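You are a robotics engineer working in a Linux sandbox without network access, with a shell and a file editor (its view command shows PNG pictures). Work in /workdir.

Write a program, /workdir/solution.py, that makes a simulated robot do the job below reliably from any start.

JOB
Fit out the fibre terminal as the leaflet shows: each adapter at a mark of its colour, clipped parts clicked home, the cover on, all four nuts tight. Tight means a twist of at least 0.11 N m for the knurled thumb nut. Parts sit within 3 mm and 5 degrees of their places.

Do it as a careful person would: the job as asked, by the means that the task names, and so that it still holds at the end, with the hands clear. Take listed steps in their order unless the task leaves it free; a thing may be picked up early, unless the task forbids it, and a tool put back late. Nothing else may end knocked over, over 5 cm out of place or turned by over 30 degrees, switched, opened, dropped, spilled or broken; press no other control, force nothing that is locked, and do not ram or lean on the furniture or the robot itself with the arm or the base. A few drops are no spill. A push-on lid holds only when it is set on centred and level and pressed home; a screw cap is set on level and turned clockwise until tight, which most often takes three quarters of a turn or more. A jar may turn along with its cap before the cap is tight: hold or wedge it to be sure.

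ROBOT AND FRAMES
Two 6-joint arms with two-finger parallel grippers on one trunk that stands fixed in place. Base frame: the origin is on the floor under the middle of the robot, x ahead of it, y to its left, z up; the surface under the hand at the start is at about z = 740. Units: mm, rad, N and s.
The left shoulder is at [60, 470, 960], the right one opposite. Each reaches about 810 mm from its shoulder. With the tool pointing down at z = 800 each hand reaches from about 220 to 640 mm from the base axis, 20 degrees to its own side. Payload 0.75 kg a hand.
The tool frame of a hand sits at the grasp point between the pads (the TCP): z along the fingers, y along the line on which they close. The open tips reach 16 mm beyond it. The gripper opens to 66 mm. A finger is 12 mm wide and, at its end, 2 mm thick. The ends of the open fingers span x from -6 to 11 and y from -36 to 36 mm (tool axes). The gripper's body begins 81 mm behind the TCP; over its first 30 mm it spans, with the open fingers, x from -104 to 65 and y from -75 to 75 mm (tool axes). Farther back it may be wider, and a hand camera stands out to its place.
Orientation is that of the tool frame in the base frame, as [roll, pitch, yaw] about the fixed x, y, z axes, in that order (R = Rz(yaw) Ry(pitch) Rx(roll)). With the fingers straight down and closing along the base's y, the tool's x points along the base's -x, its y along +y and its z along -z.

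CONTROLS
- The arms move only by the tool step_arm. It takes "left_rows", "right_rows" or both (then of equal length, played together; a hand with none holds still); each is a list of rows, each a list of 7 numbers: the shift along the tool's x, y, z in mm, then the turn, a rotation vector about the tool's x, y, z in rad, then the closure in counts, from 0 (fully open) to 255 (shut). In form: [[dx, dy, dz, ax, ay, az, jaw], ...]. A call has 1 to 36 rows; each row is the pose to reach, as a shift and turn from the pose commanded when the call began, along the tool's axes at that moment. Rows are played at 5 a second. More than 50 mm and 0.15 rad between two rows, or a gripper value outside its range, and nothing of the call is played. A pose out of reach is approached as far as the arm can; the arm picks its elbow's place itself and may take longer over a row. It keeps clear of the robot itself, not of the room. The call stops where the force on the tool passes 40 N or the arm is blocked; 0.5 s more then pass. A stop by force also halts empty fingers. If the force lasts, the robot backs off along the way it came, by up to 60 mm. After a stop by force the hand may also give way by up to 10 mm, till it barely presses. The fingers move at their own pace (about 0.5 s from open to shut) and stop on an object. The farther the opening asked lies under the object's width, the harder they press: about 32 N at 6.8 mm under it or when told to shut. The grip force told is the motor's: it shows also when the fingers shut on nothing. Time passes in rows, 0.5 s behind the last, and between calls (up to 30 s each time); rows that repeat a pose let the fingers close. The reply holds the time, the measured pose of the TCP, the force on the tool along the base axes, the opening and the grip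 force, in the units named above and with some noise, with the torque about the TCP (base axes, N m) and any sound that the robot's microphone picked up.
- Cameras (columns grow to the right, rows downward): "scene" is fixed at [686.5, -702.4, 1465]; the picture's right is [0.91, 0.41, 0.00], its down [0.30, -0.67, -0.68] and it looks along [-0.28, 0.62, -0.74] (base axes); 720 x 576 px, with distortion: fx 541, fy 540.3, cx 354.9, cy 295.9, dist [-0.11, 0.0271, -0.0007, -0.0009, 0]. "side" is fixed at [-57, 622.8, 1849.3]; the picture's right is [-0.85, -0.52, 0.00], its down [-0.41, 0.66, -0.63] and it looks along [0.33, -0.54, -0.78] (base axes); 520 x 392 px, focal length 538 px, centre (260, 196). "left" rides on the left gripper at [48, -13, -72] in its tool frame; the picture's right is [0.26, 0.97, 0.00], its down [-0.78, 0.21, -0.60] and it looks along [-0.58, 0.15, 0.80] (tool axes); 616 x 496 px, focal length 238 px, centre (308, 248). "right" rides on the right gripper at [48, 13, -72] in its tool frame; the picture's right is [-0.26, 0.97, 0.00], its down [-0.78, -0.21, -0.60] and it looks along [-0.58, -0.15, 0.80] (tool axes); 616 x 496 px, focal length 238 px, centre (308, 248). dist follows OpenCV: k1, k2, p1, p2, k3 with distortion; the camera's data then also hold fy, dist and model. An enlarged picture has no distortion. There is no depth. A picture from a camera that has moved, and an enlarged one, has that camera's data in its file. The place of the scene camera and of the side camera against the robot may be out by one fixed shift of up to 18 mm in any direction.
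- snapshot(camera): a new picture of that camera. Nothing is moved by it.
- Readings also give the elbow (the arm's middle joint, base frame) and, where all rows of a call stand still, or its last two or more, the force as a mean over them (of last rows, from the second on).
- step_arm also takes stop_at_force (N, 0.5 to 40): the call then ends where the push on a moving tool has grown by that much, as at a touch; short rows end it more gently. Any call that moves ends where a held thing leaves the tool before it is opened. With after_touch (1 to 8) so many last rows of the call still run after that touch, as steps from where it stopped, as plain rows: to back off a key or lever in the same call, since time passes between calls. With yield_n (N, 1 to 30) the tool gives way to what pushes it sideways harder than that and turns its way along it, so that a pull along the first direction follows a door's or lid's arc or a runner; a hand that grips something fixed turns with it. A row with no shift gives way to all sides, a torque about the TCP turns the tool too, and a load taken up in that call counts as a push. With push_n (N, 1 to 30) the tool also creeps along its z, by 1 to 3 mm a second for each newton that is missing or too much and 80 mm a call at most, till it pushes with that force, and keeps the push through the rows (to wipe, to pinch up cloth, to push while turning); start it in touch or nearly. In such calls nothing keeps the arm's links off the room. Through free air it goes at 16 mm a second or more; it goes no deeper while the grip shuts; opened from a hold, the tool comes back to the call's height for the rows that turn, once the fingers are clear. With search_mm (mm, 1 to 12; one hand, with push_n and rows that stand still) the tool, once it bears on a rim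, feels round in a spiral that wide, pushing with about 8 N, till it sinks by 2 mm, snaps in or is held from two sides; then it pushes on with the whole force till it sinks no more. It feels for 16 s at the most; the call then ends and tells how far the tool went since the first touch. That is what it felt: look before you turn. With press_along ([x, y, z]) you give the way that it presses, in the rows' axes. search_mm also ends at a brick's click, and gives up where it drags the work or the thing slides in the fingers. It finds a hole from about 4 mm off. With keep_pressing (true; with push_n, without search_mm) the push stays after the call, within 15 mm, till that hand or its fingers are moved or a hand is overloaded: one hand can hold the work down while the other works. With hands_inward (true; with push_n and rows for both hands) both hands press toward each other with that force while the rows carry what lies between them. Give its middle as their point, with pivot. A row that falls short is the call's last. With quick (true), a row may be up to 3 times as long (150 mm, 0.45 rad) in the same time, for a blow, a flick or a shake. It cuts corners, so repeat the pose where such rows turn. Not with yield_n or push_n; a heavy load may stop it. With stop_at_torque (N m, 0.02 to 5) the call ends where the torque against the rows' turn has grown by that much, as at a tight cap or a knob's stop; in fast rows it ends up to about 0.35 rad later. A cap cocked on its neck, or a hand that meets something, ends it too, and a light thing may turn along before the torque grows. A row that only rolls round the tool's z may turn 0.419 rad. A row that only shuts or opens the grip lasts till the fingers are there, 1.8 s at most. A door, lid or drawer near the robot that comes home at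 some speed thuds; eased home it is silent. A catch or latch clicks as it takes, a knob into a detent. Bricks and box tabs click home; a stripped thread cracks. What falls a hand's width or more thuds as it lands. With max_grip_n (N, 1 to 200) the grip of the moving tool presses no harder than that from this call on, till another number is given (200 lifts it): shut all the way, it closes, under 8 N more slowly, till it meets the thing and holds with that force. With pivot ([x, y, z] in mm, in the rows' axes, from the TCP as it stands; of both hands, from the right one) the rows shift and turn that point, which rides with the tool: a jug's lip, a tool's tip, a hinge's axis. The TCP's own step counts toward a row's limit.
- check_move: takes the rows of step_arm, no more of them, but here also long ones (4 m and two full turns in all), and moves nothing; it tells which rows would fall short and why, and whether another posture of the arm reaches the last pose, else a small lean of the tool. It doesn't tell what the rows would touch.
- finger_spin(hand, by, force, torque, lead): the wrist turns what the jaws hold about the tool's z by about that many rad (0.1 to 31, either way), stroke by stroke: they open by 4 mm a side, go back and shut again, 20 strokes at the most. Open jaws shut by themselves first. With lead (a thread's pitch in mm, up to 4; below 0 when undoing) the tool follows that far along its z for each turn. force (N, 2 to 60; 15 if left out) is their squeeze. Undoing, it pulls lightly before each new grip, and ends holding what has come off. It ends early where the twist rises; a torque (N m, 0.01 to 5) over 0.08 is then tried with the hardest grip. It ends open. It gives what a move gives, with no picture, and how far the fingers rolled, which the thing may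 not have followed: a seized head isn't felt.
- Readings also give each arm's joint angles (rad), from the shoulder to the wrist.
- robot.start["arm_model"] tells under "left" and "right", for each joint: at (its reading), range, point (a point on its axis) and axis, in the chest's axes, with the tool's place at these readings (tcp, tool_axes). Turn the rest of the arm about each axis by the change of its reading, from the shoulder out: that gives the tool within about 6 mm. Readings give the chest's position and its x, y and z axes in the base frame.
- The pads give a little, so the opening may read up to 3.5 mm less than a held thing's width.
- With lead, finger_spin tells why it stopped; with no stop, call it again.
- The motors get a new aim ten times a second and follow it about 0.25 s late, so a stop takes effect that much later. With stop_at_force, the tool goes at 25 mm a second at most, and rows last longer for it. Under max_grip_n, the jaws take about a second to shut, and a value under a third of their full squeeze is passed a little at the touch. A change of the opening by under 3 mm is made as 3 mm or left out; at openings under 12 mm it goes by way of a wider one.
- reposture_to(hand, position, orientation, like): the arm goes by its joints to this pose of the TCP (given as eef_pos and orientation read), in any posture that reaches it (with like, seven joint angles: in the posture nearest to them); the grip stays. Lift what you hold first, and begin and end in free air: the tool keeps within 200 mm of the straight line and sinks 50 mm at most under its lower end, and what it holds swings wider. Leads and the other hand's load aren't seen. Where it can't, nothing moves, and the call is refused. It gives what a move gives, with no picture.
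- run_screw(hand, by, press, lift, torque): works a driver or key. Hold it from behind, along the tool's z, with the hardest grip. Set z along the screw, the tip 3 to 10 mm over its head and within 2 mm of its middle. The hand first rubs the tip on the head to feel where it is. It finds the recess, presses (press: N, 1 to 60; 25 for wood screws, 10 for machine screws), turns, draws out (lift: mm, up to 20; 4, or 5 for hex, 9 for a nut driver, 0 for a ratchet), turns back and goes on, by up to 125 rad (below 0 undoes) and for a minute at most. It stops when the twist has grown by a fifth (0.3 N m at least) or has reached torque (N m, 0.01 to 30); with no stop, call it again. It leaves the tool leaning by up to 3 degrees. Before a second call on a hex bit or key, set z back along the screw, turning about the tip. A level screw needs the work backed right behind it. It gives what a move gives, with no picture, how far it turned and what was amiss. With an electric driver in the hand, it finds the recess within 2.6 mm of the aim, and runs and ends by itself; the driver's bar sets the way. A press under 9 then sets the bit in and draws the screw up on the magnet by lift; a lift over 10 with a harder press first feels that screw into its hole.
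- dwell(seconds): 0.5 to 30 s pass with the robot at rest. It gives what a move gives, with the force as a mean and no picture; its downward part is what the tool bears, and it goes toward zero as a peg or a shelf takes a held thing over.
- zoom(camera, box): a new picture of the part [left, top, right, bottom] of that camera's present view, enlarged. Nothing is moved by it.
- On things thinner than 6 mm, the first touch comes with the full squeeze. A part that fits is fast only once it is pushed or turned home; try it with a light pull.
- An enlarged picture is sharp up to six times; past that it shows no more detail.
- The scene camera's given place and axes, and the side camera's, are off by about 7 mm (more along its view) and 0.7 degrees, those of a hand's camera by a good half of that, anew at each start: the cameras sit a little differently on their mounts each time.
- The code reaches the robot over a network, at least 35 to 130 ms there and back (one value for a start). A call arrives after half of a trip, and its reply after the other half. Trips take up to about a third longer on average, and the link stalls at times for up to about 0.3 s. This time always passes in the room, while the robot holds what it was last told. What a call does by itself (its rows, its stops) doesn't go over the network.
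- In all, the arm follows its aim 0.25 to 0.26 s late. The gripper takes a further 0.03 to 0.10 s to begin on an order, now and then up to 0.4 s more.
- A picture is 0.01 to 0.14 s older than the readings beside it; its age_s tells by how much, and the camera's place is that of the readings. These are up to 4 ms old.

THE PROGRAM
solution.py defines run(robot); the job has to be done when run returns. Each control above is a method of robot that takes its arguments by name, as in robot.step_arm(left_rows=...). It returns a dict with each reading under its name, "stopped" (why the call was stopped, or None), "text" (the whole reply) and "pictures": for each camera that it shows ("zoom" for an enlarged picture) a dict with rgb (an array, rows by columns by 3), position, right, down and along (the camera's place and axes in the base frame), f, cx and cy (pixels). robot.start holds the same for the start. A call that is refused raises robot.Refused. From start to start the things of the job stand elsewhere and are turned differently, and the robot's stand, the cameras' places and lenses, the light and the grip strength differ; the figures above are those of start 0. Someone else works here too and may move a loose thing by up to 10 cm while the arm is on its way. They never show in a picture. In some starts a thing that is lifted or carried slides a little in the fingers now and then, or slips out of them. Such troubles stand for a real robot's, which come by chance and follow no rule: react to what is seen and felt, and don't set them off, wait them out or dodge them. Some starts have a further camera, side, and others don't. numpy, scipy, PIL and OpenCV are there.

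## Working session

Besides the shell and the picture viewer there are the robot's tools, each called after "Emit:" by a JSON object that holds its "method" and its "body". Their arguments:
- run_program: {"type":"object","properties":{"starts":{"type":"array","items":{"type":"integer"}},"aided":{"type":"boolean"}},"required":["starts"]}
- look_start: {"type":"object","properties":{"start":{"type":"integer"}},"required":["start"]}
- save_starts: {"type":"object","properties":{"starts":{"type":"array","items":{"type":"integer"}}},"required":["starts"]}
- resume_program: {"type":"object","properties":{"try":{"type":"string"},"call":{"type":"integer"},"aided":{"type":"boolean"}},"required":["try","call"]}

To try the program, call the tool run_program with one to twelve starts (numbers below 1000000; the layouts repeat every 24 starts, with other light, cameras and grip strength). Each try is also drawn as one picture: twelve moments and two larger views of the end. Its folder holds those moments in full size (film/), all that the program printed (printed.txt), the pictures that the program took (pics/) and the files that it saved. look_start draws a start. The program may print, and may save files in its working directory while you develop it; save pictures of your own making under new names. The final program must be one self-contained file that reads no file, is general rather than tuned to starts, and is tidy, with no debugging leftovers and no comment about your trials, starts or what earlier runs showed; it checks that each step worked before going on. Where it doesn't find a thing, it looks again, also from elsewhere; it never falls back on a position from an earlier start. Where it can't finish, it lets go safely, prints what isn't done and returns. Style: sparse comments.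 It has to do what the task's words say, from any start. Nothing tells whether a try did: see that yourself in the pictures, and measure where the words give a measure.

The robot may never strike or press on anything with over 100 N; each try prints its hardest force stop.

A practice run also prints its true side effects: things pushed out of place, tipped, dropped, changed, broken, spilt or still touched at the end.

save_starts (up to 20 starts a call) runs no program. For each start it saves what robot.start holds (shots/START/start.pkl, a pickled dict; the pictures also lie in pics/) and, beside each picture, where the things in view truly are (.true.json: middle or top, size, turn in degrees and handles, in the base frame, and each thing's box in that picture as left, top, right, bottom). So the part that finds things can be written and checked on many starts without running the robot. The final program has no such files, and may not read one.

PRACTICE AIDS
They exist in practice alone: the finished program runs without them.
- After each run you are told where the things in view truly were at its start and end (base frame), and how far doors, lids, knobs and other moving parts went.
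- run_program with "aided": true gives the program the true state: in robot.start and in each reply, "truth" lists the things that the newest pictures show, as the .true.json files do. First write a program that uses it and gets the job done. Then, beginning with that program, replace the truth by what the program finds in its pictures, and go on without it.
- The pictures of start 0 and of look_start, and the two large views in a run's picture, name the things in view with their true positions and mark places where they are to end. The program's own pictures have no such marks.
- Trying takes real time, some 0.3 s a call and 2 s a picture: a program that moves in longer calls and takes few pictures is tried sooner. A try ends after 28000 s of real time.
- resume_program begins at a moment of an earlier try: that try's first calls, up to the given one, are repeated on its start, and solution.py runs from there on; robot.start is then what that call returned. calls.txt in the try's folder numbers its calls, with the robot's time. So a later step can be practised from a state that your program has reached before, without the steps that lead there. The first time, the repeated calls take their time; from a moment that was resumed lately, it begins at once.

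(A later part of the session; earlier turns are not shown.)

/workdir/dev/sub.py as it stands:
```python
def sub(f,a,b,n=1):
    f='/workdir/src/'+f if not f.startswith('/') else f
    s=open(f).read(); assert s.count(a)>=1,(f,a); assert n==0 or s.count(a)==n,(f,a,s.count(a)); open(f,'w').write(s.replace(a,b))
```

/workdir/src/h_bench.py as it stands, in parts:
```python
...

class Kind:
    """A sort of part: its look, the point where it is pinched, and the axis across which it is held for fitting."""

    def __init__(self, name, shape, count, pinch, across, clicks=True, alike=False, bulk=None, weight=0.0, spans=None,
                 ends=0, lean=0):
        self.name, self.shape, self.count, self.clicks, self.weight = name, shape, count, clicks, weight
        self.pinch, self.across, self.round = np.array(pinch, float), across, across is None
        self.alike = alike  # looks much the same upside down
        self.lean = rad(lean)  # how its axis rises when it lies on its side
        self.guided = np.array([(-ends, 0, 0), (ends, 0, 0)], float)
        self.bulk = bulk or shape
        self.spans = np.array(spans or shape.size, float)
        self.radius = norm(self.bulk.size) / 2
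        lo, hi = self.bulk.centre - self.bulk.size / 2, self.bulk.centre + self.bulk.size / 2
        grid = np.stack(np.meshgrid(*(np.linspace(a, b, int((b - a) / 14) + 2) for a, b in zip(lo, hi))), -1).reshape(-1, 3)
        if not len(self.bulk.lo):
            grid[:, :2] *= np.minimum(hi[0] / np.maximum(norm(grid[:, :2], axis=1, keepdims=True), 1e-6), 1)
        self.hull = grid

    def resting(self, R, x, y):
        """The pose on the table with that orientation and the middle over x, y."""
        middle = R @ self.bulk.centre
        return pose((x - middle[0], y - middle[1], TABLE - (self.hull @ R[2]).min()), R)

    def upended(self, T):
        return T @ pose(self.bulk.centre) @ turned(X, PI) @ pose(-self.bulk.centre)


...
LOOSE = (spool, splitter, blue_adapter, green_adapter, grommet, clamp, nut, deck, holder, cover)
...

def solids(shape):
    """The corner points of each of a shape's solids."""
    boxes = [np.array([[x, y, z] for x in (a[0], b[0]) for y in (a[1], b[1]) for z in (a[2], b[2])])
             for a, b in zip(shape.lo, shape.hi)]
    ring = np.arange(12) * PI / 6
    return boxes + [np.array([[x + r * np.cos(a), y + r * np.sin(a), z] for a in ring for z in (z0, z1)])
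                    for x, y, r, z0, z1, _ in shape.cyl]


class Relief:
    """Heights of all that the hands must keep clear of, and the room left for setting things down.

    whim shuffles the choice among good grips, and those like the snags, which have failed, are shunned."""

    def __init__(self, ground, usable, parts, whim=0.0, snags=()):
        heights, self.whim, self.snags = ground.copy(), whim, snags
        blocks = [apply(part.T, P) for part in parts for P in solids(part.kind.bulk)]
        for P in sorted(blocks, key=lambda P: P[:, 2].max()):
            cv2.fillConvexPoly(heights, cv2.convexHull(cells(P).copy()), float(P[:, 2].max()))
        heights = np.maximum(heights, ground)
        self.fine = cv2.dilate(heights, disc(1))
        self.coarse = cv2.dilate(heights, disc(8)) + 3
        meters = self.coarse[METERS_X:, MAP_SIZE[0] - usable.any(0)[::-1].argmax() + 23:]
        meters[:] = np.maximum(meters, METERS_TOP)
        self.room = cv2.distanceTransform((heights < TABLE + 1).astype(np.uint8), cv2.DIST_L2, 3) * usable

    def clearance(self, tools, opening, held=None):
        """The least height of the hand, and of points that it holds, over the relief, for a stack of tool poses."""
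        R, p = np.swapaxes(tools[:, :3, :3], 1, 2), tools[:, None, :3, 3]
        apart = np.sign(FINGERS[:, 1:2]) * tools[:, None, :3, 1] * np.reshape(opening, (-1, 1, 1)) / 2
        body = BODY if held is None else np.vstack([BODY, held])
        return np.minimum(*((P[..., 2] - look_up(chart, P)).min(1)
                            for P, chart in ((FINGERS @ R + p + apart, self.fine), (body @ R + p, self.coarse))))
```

Emit:
{"method": "run_program", "body": {"starts": [1,2,3,4,5,6]}}

```text
start 1: the program ran to its end; ended at 587 s after 245 calls; force stops 0; side effects: none; picture: runs/048_start1/film.png
truly, at the start (base frame, mm): terminal shell middle [454.0, -150.0, 764.0], turned 94.0 degrees; cable clamp middle [309.0, 105.0, 744.0], turned 60.0 degrees; splice deck middle [564.0, 55.0, 745.0], turned 160.0 degrees; clear terminal cover middle [539.0, -389.0, 757.0], turned 5.0 degrees; blue adapter middle [264.0, 40.0, 745.0], turned 53.0 degrees; blue adapter middle [347.0, -191.0, 745.0], turned -90.0 degrees; green adapter middle [276.0, -9.0, 745.0], turned -152.0 degrees; green adapter middle [373.0, -315.0, 745.0], turned -9.0 degrees; blue adapter middle [280.0, -286.0, 745.0], turned -109.0 degrees; green adapter middle [283.0, -146.0, 745.0], turned -61.0 degrees; cable grommet middle [282.0, -225.0, 746.0], turned 59.0 degrees; cable grommet middle [326.0, -387.0, 746.0], turned 173.0 degrees; fibre spool middle [399.0, 158.0, 748.0], turned 141.0 degrees; fibre spool middle [336.0, 1.0, 748.0], turned -58.0 degrees; splitter module middle [323.0, 228.0, 746.0], turned -12.0 degrees; knurled thumb nut middle [656.0, -61.0, 747.0], turned 129.0 degrees
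truly, at the end (base frame, mm): terminal shell middle [456.0, -198.0, 764.0], turned 109.0 degrees; cable clamp middle [309.0, 105.0, 744.0], turned 60.0 degrees; splice deck middle [564.0, 55.0, 745.0], turned 160.0 degrees; clear terminal cover middle [539.0, -389.0, 757.0], turned 5.0 degrees; blue adapter middle [264.0, 40.0, 745.0], turned 53.0 degrees; blue adapter middle [334.0, -275.0, 745.0], turned -63.0 degrees; green adapter middle [276.0, -9.0, 745.0], turned -152.0 degrees; green adapter middle [373.0, -315.0, 745.0], turned -9.0 degrees; blue adapter middle [280.0, -286.0, 745.0], turned -109.0 degrees; green adapter middle [283.0, -146.0, 745.0], turned -61.0 degrees; cable grommet middle [282.0, -225.0, 746.0], turned 59.0 degrees; cable grommet middle [326.0, -387.0, 746.0], turned 173.0 degrees; fibre spool middle [310.0, -60.0, 748.0], turned 122.0 degrees; fibre spool middle [336.0, 1.0, 748.0], turned -58.0 degrees; splitter module middle [323.0, 228.0, 746.0], turned -12.0 degrees; knurled thumb nut middle [656.0, -61.0, 747.0], turned 129.0 degrees
  1.38] z -0.88 change [0.52 0.3  0.  ]
  opening 25.20 26.00
  let go 51.20 51.20 [11.1  11.11 11.11 11.11 11.11]
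## toppled holder 0 1 call 216 [440. 176. 751.] [0. 1. 0.]
found holder 0.92 [440.75 174.16 751.  ] [-0.  1. -0.]
  mine [(array([440.75, 174.16, 751.  ]), array([-0.,  1., -0.]))]
carry holder 1 30.00
   dry [ 1.03  0.85  1.03 -0.19  0.43  0.09]
   dry [ 1.36 -1.01 -0.37 -0.16  0.5  -0.06]
   dry [ 0.26  0.65 -0.55 -0.05  0.63  0.16]
  down [ 1.41 -1.08 -0.18]
  down [ 1.41 -1.08 -0.18]
pick holder left miss [-0.74  1.61 -0.22] z -0.44 change [ 0.89  0.   -0.48]
  opening 25.20 26.00
  let go 51.20 51.20 [10.36 10.37 10.38 10.38 10.39]
   dry [-1.81 -2.18  0.12  0.05  0.02 -0.32]
   dry [ 0.06 -0.12  0.59  0.15  0.05  0.15]
  down [-0.39 -0.85  0.13]
  down [-0.39 -0.85  0.13]
pick holder right miss [-0.07 -0.93 -0.13] z 0.11 change [0.56 1.5  0.  ]
  opening 21.30 22.00
  let go 47.30 47.30 [8.83 8.86 8.87 8.89 8.9 ]
## OK holder 0 1 calls 27 setbacks 0
END real 605.76

start 2: the program ran to its end; ended at 831 s after 349 calls; force stops 0; side effects: none; picture: runs/048_start2/film.png
truly, at the start (base frame, mm): terminal shell middle [460.0, -70.0, 764.0], turned -90.0 degrees; cable clamp middle [459.0, 245.0, 744.0], turned -6.0 degrees; splice deck middle [480.0, 153.0, 745.0], turned -93.0 degrees; clear terminal cover middle [509.0, -326.0, 757.0], turned 10.0 degrees; blue adapter middle [271.0, 131.0, 745.0], turned -174.0 degrees; blue adapter middle [357.0, -194.0, 745.0], turned 82.0 degrees; green adapter middle [320.0, -97.0, 745.0], turned 107.0 degrees; green adapter middle [324.0, -255.0, 745.0], turned -94.0 degrees; blue adapter middle [305.0, -163.0, 745.0], turned -90.0 degrees; green adapter middle [324.0, 33.0, 745.0], turned -50.0 degrees; cable grommet middle [575.0, -191.0, 746.0], turned 5.0 degrees; cable grommet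 middle [280.0, -212.0, 746.0], turned -136.0 degrees; fibre spool middle [329.0, 193.0, 748.0], turned 162.0 degrees; fibre spool middle [400.0, 119.0, 748.0], turned 104.0 degrees; splitter module middle [627.0, 169.0, 746.0], turned 73.0 degrees; knurled thumb nut middle [631.0, 44.0, 747.0], turned -54.0 degrees
truly, at the end (base frame, mm): terminal shell middle [389.0, -99.0, 764.0], turned -30.0 degrees; cable clamp middle [459.0, 245.0, 744.0], turned -6.0 degrees; splice deck middle [480.0, 153.0, 745.0], turned -93.0 degrees; clear terminal cover middle [509.0, -326.0, 757.0], turned 10.0 degrees; blue adapter middle [271.0, 131.0, 745.0], turned -174.0 degrees; blue adapter middle [357.0, -194.0, 745.0], turned 82.0 degrees; green adapter middle [393.0, -230.0, 745.0], turned 117.0 degrees; green adapter middle [324.0, -255.0, 745.0], turned -94.0 degrees; blue adapter middle [305.0, -163.0, 745.0], turned -90.0 degrees; green adapter middle [330.0, 45.0, 745.0], turned 101.0 degrees; cable grommet middle [575.0, -191.0, 746.0], turned 5.0 degrees; cable grommet middle [280.0, -212.0, 746.0], turned -136.0 degrees; fibre spool middle [282.0, -4.0, 748.0], turned -165.0 degrees; fibre spool middle [400.0, 119.0, 748.0], turned 104.0 degrees; splitter module middle [627.0, 169.0, 746.0], turned 73.0 degrees; knurled thumb nut middle [631.0, 44.0, 747.0], turned -54.0 degrees
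.63 0.59 0.81]
pick holder left miss [-0.93 -0.67 -0.31] z 1.00 change [ 0.84 -0.82  0.  ]
  opening 21.20 22.00
  let go 47.20 47.10 [9.66 9.66 9.66 9.66 9.66]
## toppled holder 1 1 call 322 [320.  92. 753.] [-1. -0. -0.]
found holder 0.96 [319.75  91.6  753.  ] [-1. -0.  0.]
  mine [(array([319.75,  91.6 , 753.  ]), array([-1., -0.,  0.]))]
carry holder 1 30.00
   dry [ 1.51 -1.11  1.11  0.2   0.5  -0.36]
   dry [1.28 0.19 1.21 0.05 0.43 0.24]
   dry [ 0.86  0.19 -0.88  0.08  0.37  0.1 ]
  down [0.28 1.06 0.32]
  down [0.28 1.06 0.32]
pick holder left miss [-0.63  0.6  -0.74] z -0.46 change [ 0.    0.25 -0.32]
  opening 21.20 22.00
  let go 41.20 41.20 [-4.5   4.92  4.93  4.94  4.94]
   dry [ 0.26 -0.84 -0.04  0.13 -0.02 -0.01]
  down [ 0.47 -0.41 -0.29]
  down [ 0.47 -0.41 -0.29]
pick holder right miss [-0.37 -0.5   0.29] z 1.25 change [-1.78  1.8   0.  ]
  opening 21.20 22.00
  let go 36.20 36.10 [-1.6   2.39  7.39  9.85  9.86]
## OK holder 1 1 calls 26 setbacks 0
END real 786.91

start 3: the program ran to its end; ended at 637 s after 267 calls; force stops 0; side effects: none; picture: runs/048_start3/film.png
truly, at the start (base frame, mm): terminal shell middle [461.0, -176.0, 764.0], turned -91.0 degrees; cable clamp middle [581.0, 45.0, 744.0], turned 78.0 degrees; splice deck middle [483.0, 61.0, 745.0], turned 96.0 degrees; clear terminal cover middle [486.0, -431.0, 757.0], turned 173.0 degrees; blue adapter middle [410.0, -3.0, 745.0], turned -74.0 degrees; blue adapter middle [294.0, -266.0, 745.0], turned 46.0 degrees; green adapter middle [295.0, -133.0, 745.0], turned -126.0 degrees; green adapter middle [313.0, -457.0, 745.0], turned -3.0 degrees; blue adapter middle [278.0, -199.0, 745.0], turned -1.0 degrees; green adapter middle [344.0, -241.0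, 745.0], turned 29.0 degrees; cable grommet middle [591.0, -125.0, 746.0], turned 147.0 degrees; cable grommet middle [324.0, -354.0, 746.0], turned 104.0 degrees; fibre spool middle [305.0, 98.0, 748.0], turned 164.0 degrees; fibre spool middle [385.0, 131.0, 748.0], turned 42.0 degrees; splitter module middle [326.0, -12.0, 746.0], turned -2.0 degrees; knurled thumb nut middle [620.0, -187.0, 747.0], turned 167.0 degrees
truly, at the end (base frame, mm): terminal shell middle [440.0, -215.0, 764.0], turned -91.0 degrees; cable clamp middle [581.0, 45.0, 744.0], turned 78.0 degrees; splice deck middle [483.0, 61.0, 745.0], turned 96.0 degrees; clear terminal cover middle [486.0, -431.0, 757.0], turned 173.0 degrees; blue adapter middle [410.0, -3.0, 745.0], turned -74.0 degrees; blue adapter middle [294.0, -266.0, 745.0], turned 46.0 degrees; green adapter middle [318.0, -136.0, 745.0], turned 158.0 degrees; green adapter middle [313.0, -457.0, 745.0], turned -3.0 degrees; blue adapter middle [278.0, -199.0, 745.0], turned -1.0 degrees; green adapter middle [344.0, -241.0, 745.0], turned 29.0 degrees; cable grommet middle [591.0, -125.0, 746.0], turned 147.0 degrees; cable grommet middle [317.0, -318.0, 748.0], turned 26.0 degrees; fibre spool middle [403.0, -73.0, 748.0], turned 35.0 degrees; fibre spool middle [385.0, 131.0, 748.0], turned 42.0 degrees; splitter module middle [326.0, -12.0, 746.0], turned -2.0 degrees; knurled thumb nut middle [620.0, -187.0, 747.0], turned 167.0 degrees
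.09 0.13 0.  ]
  opening 38.00 38.80
  let go 64.00 64.00 [18.34 18.35 18.35 18.35 18.35]
## toppled spool 0 1 call 239 [308.    68.   760.68] [ 0.48 -0.82  0.31]
  second look spool 0.79 0.80 [306.53  62.99 760.11]
found spool 0.80 [306.57  62.93 760.11] [-0.    0.95  0.31]
  mine [(array([306.57,  62.93, 760.11]), array([-0.  ,  0.95,  0.31]))]
carry spool 1 30.00
   dry [ 2.16 -1.52 -0.01  0.24  0.38  0.08]
   dry [-0.65  0.95  1.52  0.01  0.49 -0.27]
  down [-1.53  1.2  -0.78]
  down [-1.53  1.2  -0.78]
pick spool left miss [0.35 1.74 1.1 ] z -3.84 change [ 0.28  0.16 -0.46]
  opening 36.60 38.80
  let go 62.60 62.70 [7.17 7.19 7.21 7.22 7.23]
   dry [ 0.73  1.95 -0.27 -0.13  0.14 -0.11]
   dry [-0.2   0.68  1.72 -0.33  0.22  0.02]
  down [ 1.24 -0.31 -1.36]
  down [ 1.24 -0.31 -1.36]
pick spool right miss [ 0.31 -1.24  1.36] z -0.29 change [ 1.01  3.09 -0.  ]
  opening 37.60 38.80
  let go 63.60 63.70 [9.61 9.62 9.62 9.62 9.63]
## OK spool 0 1 calls 27 setbacks 0
END real 634.59

start 4: the program ran to its end; ended at 613 s after 247 calls; force stops 0; side effects: none; picture: runs/048_start4/film.png
truly, at the start (base frame, mm): terminal shell middle [460.0, -70.0, 764.0], turned -90.0 degrees; cable clamp middle [259.0, 94.0, 744.0], turned 86.0 degrees; splice deck middle [428.0, 172.0, 745.0], turned 83.0 degrees; clear terminal cover middle [485.0, -301.0, 757.0], turned -1.0 degrees; blue adapter middle [344.0, 32.0, 745.0], turned 163.0 degrees; blue adapter middle [313.0, -90.0, 745.0], turned 169.0 degrees; green adapter middle [369.0, 89.0, 745.0], turned 91.0 degrees; green adapter middle [275.0, -252.0, 745.0], turned 1.0 degrees; blue adapter middle [320.0, -146.0, 745.0], turned -167.0 degrees; green adapter middle [353.0, -23.0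, 745.0], turned 152.0 degrees; cable grommet middle [296.0, -302.0, 746.0], turned 121.0 degrees; cable grommet middle [558.0, -400.0, 746.0], turned 8.0 degrees; fibre spool middle [583.0, 87.0, 748.0], turned -169.0 degrees; fibre spool middle [297.0, 256.0, 748.0], turned -32.0 degrees; splitter module middle [483.0, 284.0, 746.0], turned 136.0 degrees; knurled thumb nut middle [569.0, -19.0, 747.0], turned 58.0 degrees
truly, at the end (base frame, mm): terminal shell middle [400.0, -110.0, 764.0], turned -30.0 degrees; cable clamp middle [259.0, 94.0, 744.0], turned 86.0 degrees; splice deck middle [428.0, 172.0, 745.0], turned 83.0 degrees; clear terminal cover middle [485.0, -301.0, 757.0], turned -1.0 degrees; blue adapter middle [344.0, 32.0, 745.0], turned 163.0 degrees; blue adapter middle [304.0, -273.0, 745.0], turned 170.0 degrees; green adapter middle [369.0, 89.0, 745.0], turned 91.0 degrees; green adapter middle [275.0, -252.0, 745.0], turned 1.0 degrees; blue adapter middle [280.0, -195.0, 745.0], turned 155.0 degrees; green adapter middle [292.0, 36.0, 745.0], turned 164.0 degrees; cable grommet middle [296.0, -302.0, 746.0], turned 121.0 degrees; cable grommet middle [558.0, -400.0, 746.0], turned 8.0 degrees; fibre spool middle [583.0, 87.0, 748.0], turned -169.0 degrees; fibre spool middle [269.0, -11.0, 748.0], turned 20.0 degrees; splitter module middle [483.0, 284.0, 746.0], turned 136.0 degrees; knurled thumb nut middle [569.0, -19.0, 747.0], turned 58.0 degrees
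.46 -0.17]
  down [ 0.06  0.46 -0.17]
pick nut right miss [-0.14 -0.46  0.11] z 0.62 change [ 1.79 -1.43 -0.  ]
  opening 17.20 18.26
  let go 42.90 42.90 [0.33 0.33 0.33 0.33 0.33]
## toppled nut 0 1 call 220 [ 344.   -256.    749.12] [-1.    0.04  0.  ]
found nut 0.95 [ 344.37 -256.26  749.13] [0. 1. 0.]
  mine [(array([ 344.37, -256.26,  749.13]), array([0., 1., 0.]))]
carry nut 1 30.00
   dry [ 0.94 -0.45  0.1   0.07  0.28  0.14]
  down [-0.22  0.53  2.  ]
  down [-0.07  0.74  1.79]
pick nut right miss [-1.19  2.52 -1.95] z 0.54 change [-0.05  0.    0.41]
  opening 16.60 18.26
  let go 42.60 42.60 [7.73 7.75 7.76 7.78 7.79]
   dry [-0.89  0.41 -1.39 -0.14  0.02  0.13]
  down [ 1.64 -0.23  0.87]
  down [ 1.64 -0.23  0.87]
pick nut right miss [-1.3  -1.02 -0.87] z 0.86 change [-0.41  2.13 -0.  ]
  opening 17.70 18.26
  let go 43.70 43.70 [9.75 9.76 9.76 9.77 9.77]
## OK nut 0 1 calls 26 setbacks 0
## call 246 3
no topple move
no topple move
## holder 0 1 not toppled
END real 611.49

start 5: the program ran to its end; ended at 670 s after 286 calls; force stops 0; side effects: none; picture: runs/048_start5/film.png
truly, at the start (base frame, mm): terminal shell middle [410.0, -120.0, 764.0], turned -90.0 degrees; cable clamp middle [582.0, 135.0, 744.0], turned -89.0 degrees; splice deck middle [371.0, 122.0, 745.0], turned -154.0 degrees; clear terminal cover middle [400.0, -346.0, 757.0], turned -1.0 degrees; blue adapter middle [253.0, 67.0, 745.0], turned 2.0 degrees; blue adapter middle [231.0, -161.0, 745.0], turned -107.0 degrees; green adapter middle [266.0, -29.0, 745.0], turned -130.0 degrees; green adapter middle [239.0, -264.0, 745.0], turned 94.0 degrees; blue adapter middle [254.0, -213.0, 745.0], turned -84.0 degrees; green adapter middle [303.0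, -151.0, 745.0], turned 123.0 degrees; cable grommet middle [270.0, -100.0, 746.0], turned 37.0 degrees; cable grommet middle [313.0, -206.0, 746.0], turned -105.0 degrees; fibre spool middle [279.0, 243.0, 748.0], turned -73.0 degrees; fibre spool middle [480.0, 210.0, 748.0], turned 53.0 degrees; splitter module middle [364.0, 41.0, 746.0], turned 177.0 degrees; knurled thumb nut middle [528.0, 42.0, 747.0], turned -124.0 degrees
truly, at the end (base frame, mm): terminal shell middle [408.0, -150.0, 764.0], turned -68.0 degrees; cable clamp middle [582.0, 135.0, 744.0], turned -89.0 degrees; splice deck middle [371.0, 122.0, 745.0], turned -154.0 degrees; clear terminal cover middle [400.0, -347.0, 757.0], turned -1.0 degrees; blue adapter middle [253.0, 67.0, 745.0], turned 2.0 degrees; blue adapter middle [231.0, -161.0, 745.0], turned -107.0 degrees; green adapter middle [266.0, -29.0, 745.0], turned -130.0 degrees; green adapter middle [239.0, -264.0, 745.0], turned 94.0 degrees; blue adapter middle [254.0, -213.0, 745.0], turned -84.0 degrees; green adapter middle [288.0, -162.0, 745.0], turned 113.0 degrees; cable grommet middle [270.0, -100.0, 746.0], turned 37.0 degrees; cable grommet middle [313.0, -206.0, 746.0], turned -105.0 degrees; fibre spool middle [279.0, 243.0, 748.0], turned -73.0 degrees; fibre spool middle [325.0, -19.0, 748.0], turned 29.0 degrees; splitter module middle [364.0, 41.0, 746.0], turned 177.0 degrees; knurled thumb nut middle [528.0, 42.0, 747.0], turned -124.0 degrees
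]
  down [-0.26 -0.04  0.81]
  down [-0.26 -0.04  0.81]
pick nut right miss [ 0.44  0.26 -0.68] z -0.11 change [0.15 0.8  0.  ]
  opening 16.70 18.26
  let go 42.70 42.70 [4.93 4.95 4.96 4.97 4.98]
carry nut 1 30.00
   dry [ 3.52 -1.15 -2.83  0.18  0.41  0.37]
   dry [-0.55 -0.17  3.47  0.3   0.46 -0.33]
   dry [-1.19 -0.65  3.75  0.2   0.58 -0.23]
  down [0.03 0.61 3.83]
  down [-0.49 -0.01 -2.39]
pick nut right miss [-1.13  0.49  2.1 ] z 1.09 change [-0.56  0.15 -0.  ]
  opening 16.70 18.26
  let go 42.70 42.70 [1.78 1.78 1.78 1.78 1.78]
   dry [-1.61  1.15 -1.72 -0.    0.14 -0.35]
   dry [ 0.86  1.3   2.2  -0.54  0.34  0.12]
   dry [-0.74 -1.79 -1.12  0.09 -0.1   0.03]
  down [ 1.57 -0.27 -1.07]
  down [ 1.57 -0.27 -1.07]
pick nut right miss [ 0.27 -1.57  1.07] z 0.29 change [ 0.87  0.35 -0.  ]
  opening 17.80 18.26
  let go 43.80 43.80 [7.63 7.65 7.67 7.68 7.69]
## OK nut 0 2 calls 43 setbacks 0
## call 285 3
no topple move
no topple move
## holder 1 1 not toppled
END real 676.16

start 6: the program ran to its end; ended at 893 s after 383 calls; force stops 0; side effects: none; picture: runs/048_start6/film.png
truly, at the start (base frame, mm): terminal shell middle [437.0, -79.0, 764.0], turned -92.0 degrees; cable clamp middle [576.0, 167.0, 744.0], turned -110.0 degrees; splice deck middle [338.0, 246.0, 745.0], turned -58.0 degrees; clear terminal cover middle [464.0, -336.0, 757.0], turned 179.0 degrees; blue adapter middle [367.0, 95.0, 745.0], turned -155.0 degrees; blue adapter middle [297.0, -86.0, 745.0], turned -116.0 degrees; green adapter middle [330.0, 152.0, 745.0], turned 109.0 degrees; green adapter middle [308.0, -201.0, 745.0], turned -66.0 degrees; blue adapter middle [379.0, -231.0, 745.0], turned 158.0 degrees; green adapter middle [316.0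, 51.0, 745.0], turned 157.0 degrees; cable grommet middle [330.0, -22.0, 746.0], turned -138.0 degrees; cable grommet middle [282.0, -263.0, 746.0], turned 42.0 degrees; fibre spool middle [592.0, 290.0, 748.0], turned -56.0 degrees; fibre spool middle [430.0, 110.0, 748.0], turned 51.0 degrees; splitter module middle [432.0, 241.0, 746.0], turned 44.0 degrees; knurled thumb nut middle [561.0, 3.0, 747.0], turned 4.0 degrees
truly, at the end (base frame, mm): terminal shell middle [446.0, -138.0, 764.0], turned -32.0 degrees; cable clamp middle [576.0, 167.0, 744.0], turned -110.0 degrees; splice deck middle [365.0, 202.0, 745.0], turned -60.0 degrees; clear terminal cover middle [464.0, -336.0, 757.0], turned 179.0 degrees; blue adapter middle [367.0, 95.0, 745.0], turned -155.0 degrees; blue adapter middle [297.0, -86.0, 745.0], turned -116.0 degrees; green adapter middle [317.0, -32.0, 745.0], turned -132.0 degrees; green adapter middle [308.0, -201.0, 745.0], turned -66.0 degrees; blue adapter middle [379.0, -231.0, 745.0], turned 158.0 degrees; green adapter middle [316.0, 51.0, 745.0], turned 157.0 degrees; cable grommet middle [326.0, -281.0, 748.0], turned 23.0 degrees; cable grommet middle [282.0, -263.0, 746.0], turned 42.0 degrees; fibre spool middle [592.0, 290.0, 748.0], turned -56.0 degrees; fibre spool middle [335.0, -232.0, 748.0], turned 151.0 degrees; splitter module middle [432.0, 241.0, 746.0], turned 44.0 degrees; knurled thumb nut middle [561.0, 3.0, 747.0], turned 4.0 degrees
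 spool 2 0.00
   dry [-1.68 -0.73 -0.02 -0.03 -0.01 -0.04]
   dry [ 0.47  0.62  0.05 -0.11 -0.03 -0.04]
  down [-1.54  0.81 -1.99]
  down [-1.54  0.81 -1.99]
pick spool left miss [0.07 1.74 1.99] z 1.00 change [-0.06 -0.93 -0.  ]
  opening 37.70 38.80
  let go 63.70 63.90 [12.07 12.08 12.08 12.09 12.1 ]
carry spool 1 -12.00
   dry [ 0.49  3.09  0.3  -0.09 -0.03 -0.28]
   dry [ 2.77 -0.36  1.35  0.18  0.4   0.07]
   dry [ 0.92 -0.36  2.17  0.06  0.45 -0.16]
  down [1.62 0.98 1.66]
  down [ 0.19 -0.76 -1.44]
pick spool right miss [ 0.69 -0.67  1.32] z 0.02 change [ 0.77  1.35 -0.  ]
  opening 37.10 38.80
  let go 63.10 63.20 [9.55 9.56 9.57 9.58 9.59]
   dry [ 0.11 -1.66  0.93  0.13 -0.04  0.16]
   dry [-0.15  1.05 -0.52  0.14 -0.21  0.14]
  down [-2.27  0.67 -0.43]
  down [-2.27  0.67 -0.43]
pick spool right miss [1.13 2.07 0.43] z 0.67 change [1.25 3.02 0.  ]
  opening 36.70 38.80
  let go 47.70 47.60 [ 1.22  1.22  1.23  6.52 10.52]
## OK spool 0 1 calls 40 setbacks 0
END real 843.72
```

```bash
cd /workdir; for r in runs/048_start*; do echo "--- $r"; grep -h "##\|Trying\|found\|mine\|carry\|tumbled\|topple\|pick spool\|second look sp" $r/printed.txt | sed -n '/## call/,$p' | grep -v "## call" | cut -c1-130; done
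```

```text
--- runs/048_start1
topple trouble the spool is not where it should be
## toppled spool 0 1 call 91 [401.79 152.8  748.43] [ 0. -0.  1.]
found spool 0.95 [366.64 107.23 748.43] [-0.  0.  1.]
  mine [(array([366.64, 107.23, 748.43]), array([-0.,  0.,  1.]))]
carry spool 1 0.00
pick spool left miss [ 0.36 -1.06  0.59] z 0.35 change [-0.33 -0.85  0.  ]
pick spool right miss [ 1.7   0.21 -0.24] z 0.65 change [1.25 1.94 0.  ]
## OK spool 0 1 calls 25 setbacks 0
## toppled blue adapter 1 1 call 129 [ 344.  -232.   750.4] [-1.  0. -0.]
found blue adapter 0.87 [ 344.78 -231.92  750.4 ] [-1. -0. -0.]
  mine [(array([ 344.78, -231.92,  750.4 ]), array([-1., -0., -0.]))]
carry blue adapter 1 30.00
## OK blue adapter 1 1 calls 29 setbacks 0
## toppled nut 0 1 call 173 [ 344.  -100.   748.9] [ 0.22 -0.97 -0.  ]
found nut 0.93 [344.71 -94.81 749.13] [0. 1. 0.]
  mine [(array([344.71, -94.81, 749.13]), array([0., 1., 0.]))]
carry nut 1 30.00
## OK nut 0 1 calls 29 setbacks 0
no topple move
## toppled holder 0 1 call 216 [440. 176. 751.] [0. 1. 0.]
found holder 0.92 [440.75 174.16 751.  ] [-0.  1. -0.]
  mine [(array([440.75, 174.16, 751.  ]), array([-0.,  1., -0.]))]
carry holder 1 30.00
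## OK holder 0 1 calls 27 setbacks 0
--- runs/048_start2
pick spool left miss [ 0.76 -0.3   0.13] z 1.26 change [ 1.23 -0.25  0.  ]
pick spool left miss [ 1.4  -1.71  1.35] z -2.15 change [0.03 0.05 0.12]
## toppled spool 0 2 call 146 [320.   176.   748.43] [ 0. -0. -1.]
found spool 0.96 [321.82 175.17 748.43] [-0. -0. -1.]
  mine [(array([321.82, 175.17, 748.43]), array([-0., -0., -1.]))]
carry spool 2 30.00
pick spool left miss [ 2.13 -0.62  2.27] z 1.58 change [ 0.33  0.41 -0.  ]
carry spool 1 -38.00
Trying again: the spool is not where it should be
  second look spool 0.90 0.97 [350.69 191.8  748.43]
found spool 0.94 [351.06 192.2  748.43] [0. 0. 1.]
  mine [(array([351.06, 192.2 , 748.43]), array([0., 0., 1.]))]
carry spool 1 0.00
pick spool left miss [ 0.66 -0.38  0.67] z 0.77 change [ 0.32  0.05 -0.  ]
pick spool right miss [1.9  1.05 0.89] z 1.72 change [ 0.31 -1.09  0.  ]
## OK spool 0 2 calls 45 setbacks 1
no topple move
## toppled green adapter 0 1 call 205 [356.   164.   753.65] [-0. -1.  0.]
  tumbled green adapter 0.79 [355.83 163.67 759.79] [-0.   -1.    0.02] True 0.95 6.04 0.00
found green adapter 0.73 [355.83 163.67 759.79] [-0.   -1.    0.02]
  mine [(array([356.  , 176.  , 753.65]), array([ 0., -1., -0.]))]
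carry green adapter 1 30.00
## OK green adapter 0 1 calls 39 setbacks 0
## toppled nut 0 2 call 268 [ 368.   -304.    746.88] [-0.  0. -1.]
found nut 0.87 [ 367.92 -303.79  746.88] [ 0. -0. -1.]
  mine [(array([ 367.92, -303.79,  746.88]), array([ 0., -0., -1.]))]
carry nut 2 30.00
carry nut 1 30.00
## OK nut 0 2 calls 40 setbacks 0
## toppled holder 1 1 call 322 [320.  92. 753.] [-1. -0. -0.]
found holder 0.96 [319.75  91.6  753.  ] [-1. -0.  0.]
  mine [(array([319.75,  91.6 , 753.  ]), array([-1., -0.,  0.]))]
carry holder 1 30.00
## OK holder 1 1 calls 26 setbacks 0
--- runs/048_start3
## toppled holder 0 2 call 113 [320.   -64.   747.35] [ 0.  0. -1.]
found holder 0.96 [321.34 -64.45 747.35] [ 0.  0. -1.]
  mine [(array([321.34, -64.45, 747.35]), array([ 0.,  0., -1.]))]
carry holder 2 30.00
carry holder 1 -38.00
## OK holder 0 2 calls 39 setbacks 0
topple trouble the grommet is not where it should be
## toppled grommet 1 1 call 162 [ 325.72 -353.83  745.45] [-0.  1.  0.]
found grommet 0.94 [ 324.41 -351.59  745.45] [-0.  1.  0.]
  mine [(array([ 324.41, -351.59,  745.45]), array([-0.,  1.,  0.]))]
carry grommet 1 30.00
## OK grommet 1 1 calls 27 setbacks 0
## toppled green adapter 1 1 call 200 [ 320.  -148.   750.4] [ 1. -0. -0.]
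found green adapter 0.84 [ 320.41 -148.16  750.4 ] [-1.  0. -0.]
  mine [(array([ 320.41, -148.16,  750.4 ]), array([-1.,  0., -0.]))]
carry green adapter 1 -38.00
## OK green adapter 1 1 calls 27 setbacks 0
pick spool left miss [ 0.76 -0.4  -0.39] z -0.44 change [0.09 0.13 0.  ]
## toppled spool 0 1 call 239 [308.    68.   760.68] [ 0.48 -0.82  0.31]
  second look spool 0.79 0.80 [306.53  62.99 760.11]
found spool 0.80 [306.57  62.93 760.11] [-0.    0.95  0.31]
  mine [(array([306.57,  62.93, 760.11]), array([-0.  ,  0.95,  0.31]))]
carry spool 1 30.00
pick spool left miss [0.35 1.74 1.1 ] z -3.84 change [ 0.28  0.16 -0.46]
pick spool right miss [ 0.31 -1.24  1.36] z -0.29 change [ 1.01  3.09 -0.  ]
## OK spool 0 1 calls 27 setbacks 0
--- runs/048_start4
pick spool left miss [1.19 1.2  0.88] z 0.20 change [2.31 0.8  0.  ]
## toppled spool 0 1 call 134 [308.   248.   761.02] [0.92 0.25 0.31]
  second look spool 0.83 0.81 [305.57 251.91 760.11]
found spool 0.82 [305.56 251.84 760.11] [-0.    0.95  0.31]
  mine [(array([305.56, 251.84, 760.11]), array([-0.  ,  0.95,  0.31]))]
carry spool 1 -38.00
pick spool left miss [0.8  0.36 0.16] z -2.50 change [ 1.2  0.1 -0.2]
pick spool right miss [0.56 0.39 1.07] z -0.96 change [-2.3   2.51 -0.  ]
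## OK spool 0 1 calls 26 setbacks 0
## toppled blue adapter 1 1 call 171 [ 284.  -196.   750.4] [ 1.  0. -0.]
found blue adapter 0.96 [ 284.03 -195.3   750.4 ] [-1.  0.  0.]
  mine [(array([ 284.03, -195.3 ,  750.4 ]), array([-1.,  0.,  0.]))]
carry blue adapter 2 0.00
carry blue adapter 1 30.00
## OK blue adapter 1 1 calls 35 setbacks 0
## toppled nut 0 1 call 220 [ 344.   -256.    749.12] [-1.    0.04  0.  ]
found nut 0.95 [ 344.37 -256.26  749.13] [0. 1. 0.]
  mine [(array([ 344.37, -256.26,  749.13]), array([0., 1., 0.]))]
carry nut 1 30.00
## OK nut 0 1 calls 26 setbacks 0
no topple move
no topple move
## holder 0 1 not toppled
--- runs/048_start5
pick spool left miss [ 0.29 -0.26  0.56] z 0.40 change [ 0.34 -0.04  0.  ]
topple trouble the spool is not where it should be
## toppled spool 0 2 call 141 [452.   164.   761.02] [ 0.25 -0.92  0.31]
  second look spool 0.89 0.99 [440.11 143.72 748.43]
found spool 0.96 [440.21 143.65 748.43] [-0.  0.  1.]
  mine [(array([440.21, 143.65, 748.43]), array([-0.,  0.,  1.]))]
carry spool 1 0.00
pick spool left miss [-0.18  0.68  2.27] z 0.35 change [-0.82 -0.47  0.  ]
pick spool right miss [-1.57 -1.35 -0.39] z -0.72 change [-2.06  0.09 -0.  ]
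## OK spool 0 2 calls 27 setbacks 0
## toppled green adapter 0 1 call 181 [ 284.   -160.    753.65] [-0. -1.  0.]
  tumbled green adapter 0.72 [ 284.22 -159.23  753.65] [-0. -1.  0.] False 0.96 0.00 0.00
found green adapter 0.74 [ 285.54 -159.57  753.65] [ 0.  1. -0.]
  mine [(array([ 285.54, -159.57,  753.65]), array([ 0.,  1., -0.]))]
carry green adapter 1 30.00
## OK green adapter 0 1 calls 35 setbacks 0
## toppled nut 0 2 call 242 [ 536.   -292.    746.88] [-0.  0. -1.]
found nut 0.84 [ 536.11 -293.72  746.88] [ 0.  0. -1.]
  mine [(array([ 536.11, -293.72,  746.88]), array([ 0.,  0., -1.]))]
carry nut 2 30.00
carry nut 1 30.00
## OK nut 0 2 calls 43 setbacks 0
no topple move
no topple move
## holder 1 1 not toppled
--- runs/048_start6
no topple move
## toppled holder 0 2 call 160 [464.   200.   747.35] [ 0.  0. -1.]
found holder 0.98 [463.71 197.46 747.35] [-0.  0. -1.]
  mine [(array([463.71, 197.46, 747.35]), array([-0.,  0., -1.]))]
carry holder 2 30.00
carry holder 1 30.00
carry holder 1 30.00
## OK holder 0 2 calls 41 setbacks 0
topple trouble the grommet is not where it should be
## toppled grommet 1 1 call 213 [335.37 -19.83 745.45] [ 0.  1. -0.]
found grommet 0.92 [338.37 -20.71 745.45] [0. 1. 0.]
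  mine [(array([338.37, -20.71, 745.45]), array([0., 1., 0.]))]
carry grommet 2 0.00
carry grommet 1 30.00
carry grommet 2 -38.00
carry grommet 1 30.00
## OK grommet 1 1 calls 74 setbacks 0
## toppled green adapter 1 1 call 299 [332.  152.  750.4] [-1. -0.  0.]
found green adapter 0.91 [334.7 152.1 750.4] [-1. -0. -0.]
  mine [(array([334.7, 152.1, 750.4]), array([-1., -0., -0.]))]
carry green adapter 1 30.00
## OK green adapter 1 1 calls 29 setbacks 0
pick spool left miss [1.5  0.07 0.26] z 1.38 change [ 0.32  1.64 -0.  ]
## toppled spool 0 1 call 342 [416.  140.  760.7] [-0.47 -0.83  0.31]
  second look spool 0.87 0.97 [405.17 121.54 748.43]
found spool 0.94 [405.28 121.5  748.43] [ 0. -0.  1.]
  mine [(array([405.28, 121.5 , 748.43]), array([ 0., -0.,  1.]))]
carry spool 2 0.00
pick spool left miss [0.07 1.74 1.99] z 1.00 change [-0.06 -0.93 -0.  ]
carry spool 1 -12.00
pick spool right miss [ 0.69 -0.67  1.32] z 0.02 change [ 0.77  1.35 -0.  ]
pick spool right miss [1.13 2.07 0.43] z 0.67 change [1.25 3.02 0.  ]
## OK spool 0 1 calls 40 setbacks 0
```

```bash
cd /workdir/dev; python3 - <<'E'
from sub import sub
s=open('/workdir/src/h_bench.py').read()
i=s.index('def solids(shape):'); j=s.index('class Relief:')
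blk=s[i:j]; s=s[:i]+s[j:]
s=s.replace('class Kind:',blk+'class Kind:')
s=s.replace('        self.hull = grid\n','        self.hull, self.corners = grid, np.vstack(solids(self.bulk))\n')
s=s.replace('TABLE - (self.hull @ R[2]).min()','TABLE - (self.corners @ R[2]).min()')
open('/workdir/src/h_bench.py','w').write(s)
E
python3 - <<'E'
from lib import *
for k in LOOSE+(shell_kind,):
    print(k.name,[(round(-(k.hull@R[2]).min(),2),round(-(k.corners@R[2]).min(),2)) for R in [np.eye(3),rot(X*PI),rot(X*(PI/2-k.lean)),rot(Y*PI/2)]],len(k.corners))
E
cd ..; grep -n "stopped" runs/047_start83/printed.txt runs/047_start91/printed.txt runs/047_start89/printed.txt | cut -c1-250; sed -n '/=== site 2 /,/=== site 3 /p' runs/047_start88/printed.txt | grep -v "dry\|down" | cut -c1-140
```

```text
spool [(np.float64(-0.0), np.float64(-0.0)), (np.float64(16.85), np.float64(16.85)), (np.float64(17.5), np.float64(14.88)), (np.float64(18.4), np.float64(19.4))] 72
splitter [(np.float64(-0.3), np.float64(-0.3)), (np.float64(14.4), np.float64(14.4)), (np.float64(6.0), np.float64(6.0)), (np.float64(28.0), np.float64(28.0))] 24
blue adapter [(np.float64(-0.0), np.float64(-0.0)), (np.float64(10.0), np.float64(10.0)), (np.float64(13.65), np.float64(13.65)), (np.float64(10.4), np.float64(10.4))] 48
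green adapter [(np.float64(-0.0), np.float64(-0.0)), (np.float64(10.0), np.float64(10.0)), (np.float64(13.65), np.float64(13.65)), (np.float64(10.4), np.float64(10.4))] 48
grommet [(np.float64(-0.0), np.float64(-0.0)), (np.float64(15.0), np.float64(15.0)), (np.float64(5.45), np.float64(5.45)), (np.float64(10.45), np.float64(10.45))] 24
clamp [(np.float64(-0.0), np.float64(-0.0)), (np.float64(7.65), np.float64(7.65)), (np.float64(6.85), np.float64(6.85)), (np.float64(33.8), np.float64(33.8))] 56
nut [(np.float64(-0.0), np.float64(-0.0)), (np.float64(13.75), np.float64(13.75)), (np.float64(9.13), np.float64(9.13)), (np.float64(9.13), np.float64(9.13))] 72
deck [(np.float64(-0.0), np.float64(-0.0)), (np.float64(10.45), np.float64(10.45)), (np.float64(26.9), np.float64(26.9)), (np.float64(49.9), np.float64(49.9))] 168
holder [(np.float64(-0.0), np.float64(-0.0)), (np.float64(14.7), np.float64(14.7)), (np.float64(11.0), np.float64(11.0)), (np.float64(13.0), np.float64(13.0))] 64
cover [(np.float64(-0.0), np.float64(-0.0)), (np.float64(33.4), np.float64(33.4)), (np.float64(68.0), np.float64(68.0)), (np.float64(120.0), np.float64(120.0))] 2744
shell [(np.float64(-0.0), np.float64(-0.0)), (np.float64(47.3), np.float64(47.3)), (np.float64(68.0), np.float64(68.0)), (np.float64(118.5), np.float64(118.5))] 672
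runs/047_start83/printed.txt:154:  [212 step_arm] ['stopped in row 2 (right hand): the force on the tool passed its limit at 40 N (the readings are from after the stop); the commanded pose is now the measured one']
runs/047_start83/printed.txt:426:  [549 step_arm] ['stopped in row 2 (right hand): the force on the tool passed its limit at 40 N (the readings are from after the stop); the commanded pose is now the measured one']
runs/047_start91/printed.txt:449:  [602 step_arm] ['stopped in row 2 (left hand): the force on the tool passed its limit at 40 N (the readings are from after the stop); the commanded pose is now the measured one']
=== site 2 splitter call 212 t 503.60 real 640.11 cpu 98.03 rss 288
carry splitter 1 30.00 [368.  20.]
pick splitter left miss [1.94 1.44 1.55] z 0.72 change [-1.12  0.   -1.31]
  opening 54.90 56.00
  let go 66.00 65.90 [3.33 3.33 3.33 3.33 3.34]
pick splitter right miss [0.76 0.82 4.21] z 0.74 change [0.33 1.56 0.  ]
  opening 10.80 12.00
  shell 0.89 512 [ 0.04  0.44  0.2  -0.2  -0.09 -0.05]
  held 0.78 0.83 [-0.15 -0.36  0.49  0.36  0.48 -0.7 ] [ 1.94 -0.63  3.63  0.63 -3.42 -1.01]
  tap [0.11 0.31 2.  ] entry 5.80 [-3.9 -4.8  6.4] []
   F 4 [0.22 0.47 1.49] [-2.7 -2.  13.1] []
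   F 8 [-0.14  0.73  1.14] [-2.4 -2.5 17.6] []
   F 12 [-0.19  0.81  1.06] [-5.1 -4.3 22.3] []
   rock [-0.11  0.94  0.97] [-5.3 -5.2 22.1] []
   F 16 [-0.11  0.94  0.97] [-2.1 -2.3 22.7] []
   F 20 [-0.11  0.94  0.89] [ 0.3 -0.2 26.6] []
   F 24 [-0.07  0.93  0.9 ] [ 0.7 -1.2 34.5] []
  shell 0.90 521 [ 0.09 -0.8  -0.08 -0.07 -0.03 -0.17]
  held 0.80 0.85 [-0.03  0.01  0.18  0.32  0.4  -0.4 ] [ 3.13 -0.29  4.85  0.66 -5.32 -0.61]
  tap [0.7  3.91 6.46] entry 5.80 [-2.9 -1.9 10.8] []
  tap2 [0.7  3.91 6.46]
  shell 0.89 556 [ 0.07 -0.08 -0.25 -0.04  0.    0.01]
  held 0.78 0.82 [-0.06  0.07  0.21  0.27  0.56  0.01] [ 2.92 -0.2   4.63  0.5  -4.86 -0.19]
  tap [0.25 2.19 6.79] entry 5.80 [-1.3 -1.5  9.8] []
  tap2 [0.22 2.15 6.68]
  shell 0.88 508 [ 0.13  0.3   0.08  0.04 -0.   -0.  ]
  held 0.82 0.86 [ 0.02 -0.03  0.27 -0.28  0.38  0.21] [ 3.06 -0.32  4.82  0.1  -5.25 -0.21]
  tap [ 0.14 -0.46  2.78] entry 5.80 [-2.2 -3.1  5.3] []
   F 4 [ 0.18 -0.33  2.33] [-1.8 -1.5 11.8] []
   rock [ 0.24 -0.38  2.44] [-3.4 -2.9  8.1] []
   F 8 [ 0.19 -0.32  2.28] [-3.4 -2.1 14. ] []
   F 12 [ 0.34 -0.32  2.11] [-3.2 -3.4 18.9] []
   rock [ 0.31 -0.35  2.13] [-2.3 -2.7 18. ] []
   F 16 [ 0.27 -0.27  2.06] [ 0.1  1.4 23.4] []
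   F 20 [ 0.25 -0.27  2.05] [-2.2 -2.9 27. ] []
   F 24 [ 0.35 -0.29  1.96] [ 1.9  1.6 29.6] []
  at call 289
  let go 36.80 36.90 [6.22 6.23 6.23 6.23 6.24]
carry splitter 3 30.00 [436.97 205.3 ]
pick splitter left miss [-0.94 -0.62  0.36] z 1.99 change [ 0.91 -0.43  0.  ]
  opening 54.90 56.00
  let go 66.00 65.90 [3.79 3.79 3.79 3.79 3.79]
carry splitter 2 0.00 [271.73  36.66]
pick splitter left miss [ 0.62 -0.15 -0.52] z 0.01 change [1.69 0.   0.91]
  opening 13.90 14.10
  let go 39.90 39.90 [3.82 3.82 3.83 3.83 3.83]
carry splitter 1 35.00 [272.  32.]
pick splitter left miss [-0.95 -1.12 -0.64] z 0.86 change [1.25 0.   1.32]
  opening 54.90 56.00
  let go 66.00 65.90 [5.99 5.99 5.99 6.   6.01]
pick splitter right miss [ 0.48 -1.09  0.09] z -2.00 change [-1.51  0.43  0.  ]
  opening 10.80 12.00
  shell 0.88 544 [-0.1  -0.53  0.11  0.05 -0.04 -0.06]
  held 0.77 0.87 [ 0.48  0.2   0.54  0.18 -1.   -1.05] [-0.92  0.31  3.1  -0.05  1.63 -1.43]
  tap [-1.09 -0.47  3.82] entry 5.80 [-3.9 -4.4  4.3] []
   F 4 [-0.59  0.07 -0.39] [1.2 0.9 7.3] []
   F 4 [-0.68  0.14 -1.13] [-3.2 -2.7 12.9] []
   F 8 [-0.73  0.2  -1.23] [-1.  -0.9 19.6] []
   F 12 [-0.65  0.27 -1.28] [-5.1 -5.7 21.3] []
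   F 16 [-0.65  0.26 -1.36] [-5.6 -3.9 24.7] []
   F 20 [-0.69  0.33 -1.43] [-1.8 -2.6 27.6] []
   F 24 [-0.56  0.32 -2.45] [-2.  -2.6 29.9] []
   F 24 [-0.55  0.46 -2.65] [-2.  -1.5 32. ] []
  at call 357
  let go 36.80 36.90 [5.34 5.36 5.38 5.39 5.4 ]
carry splitter 2 -38.00 [281.5  133.09]
pick splitter left miss [ 0.    1.92 -0.07] z 0.77 change [ 2.05  0.67 -0.  ]
  opening 54.90 56.00
  let go 66.00 65.90 [9.89 9.89 9.89 9.89 9.91]
carry splitter 1 30.00 [284.  56.]
Trying again: the fingers did not get round the splitter
  at call 384
  second look green adapter 0.83 0.86 [322.24 118.77 745.  ]
found green adapter 0.85 [322.02 118.49 745.  ] [-0. -0.  1.]
carry splitter 2 12.00 [307.14  36.7 ]
pick splitter left miss [0.73 0.71 1.16] z 1.28 change [-0.12  0.   -1.33]
  opening 13.90 14.10
  let go 39.90 39.90 [2.43 2.43 2.43 2.44 2.44]
carry splitter 1 30.00 [284.  68.]
pick splitter left miss [-1.35  1.33 -0.47] z 0.61 change [-1.56 -0.   -0.22]
  opening 54.90 56.00
  let go 66.00 65.90 [5.98 5.98 5.98 5.98 5.99]
pick splitter right miss [ 1.37  1.48 -0.84] z -0.52 change [1.8  0.55 0.  ]
  opening 10.80 12.00
  shell 0.87 565 [-0.29  0.18  0.16 -0.02  0.03 -0.03]
  held 0.73 0.74 [ 0.67  0.02  0.46 -0.38 -1.11  0.29] [ 0.5  -0.14  0.92 -1.15 -0.94  0.35]
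  tap [1.21 2.41 6.31] entry 5.80 [-4.1 -3.8 10.4] []
  tap2 [1.21 2.41 6.31]
  shell 0.89 557 [ 0.25 -0.33 -0.3   0.01 -0.   -0.01]
  held 0.73 0.76 [ 0.17  0.12  0.05  0.07 -0.98 -0.27] [-1.22  0.63  2.23  1.31  1.94 -0.39]
  tap [-0.2   0.51  5.23] entry 5.80 [-0.7  0.1  6.8] []
  tap2 [-0.13 -0.61  3.5 ]
   F 4 [-0.28 -0.36  2.03] [1.5 1.1 7.6] []
   F 4 [-0.32 -0.23  1.85] [ 0.7  0.3 11. ] []
   F 8 [-0.35 -0.15  1.7 ] [-3.  -2.1 14.3] []
  [447 step_arm] ['heard: snap']
   F 12 [ 0.09 -0.22  0.71] [ 0.3  0.1 16.4] ['heard: snap']
  let go 36.80 36.90 [6.09 8.91 8.95 8.97 4.12]
  shell 0.83 922 [ 0.05 -0.17  0.38 -0.09 -0.01 -0.1 ]
=== site 3 blue adapter call 450 t 1004.50 real 1103.62 cpu 122.57 rss 288
```

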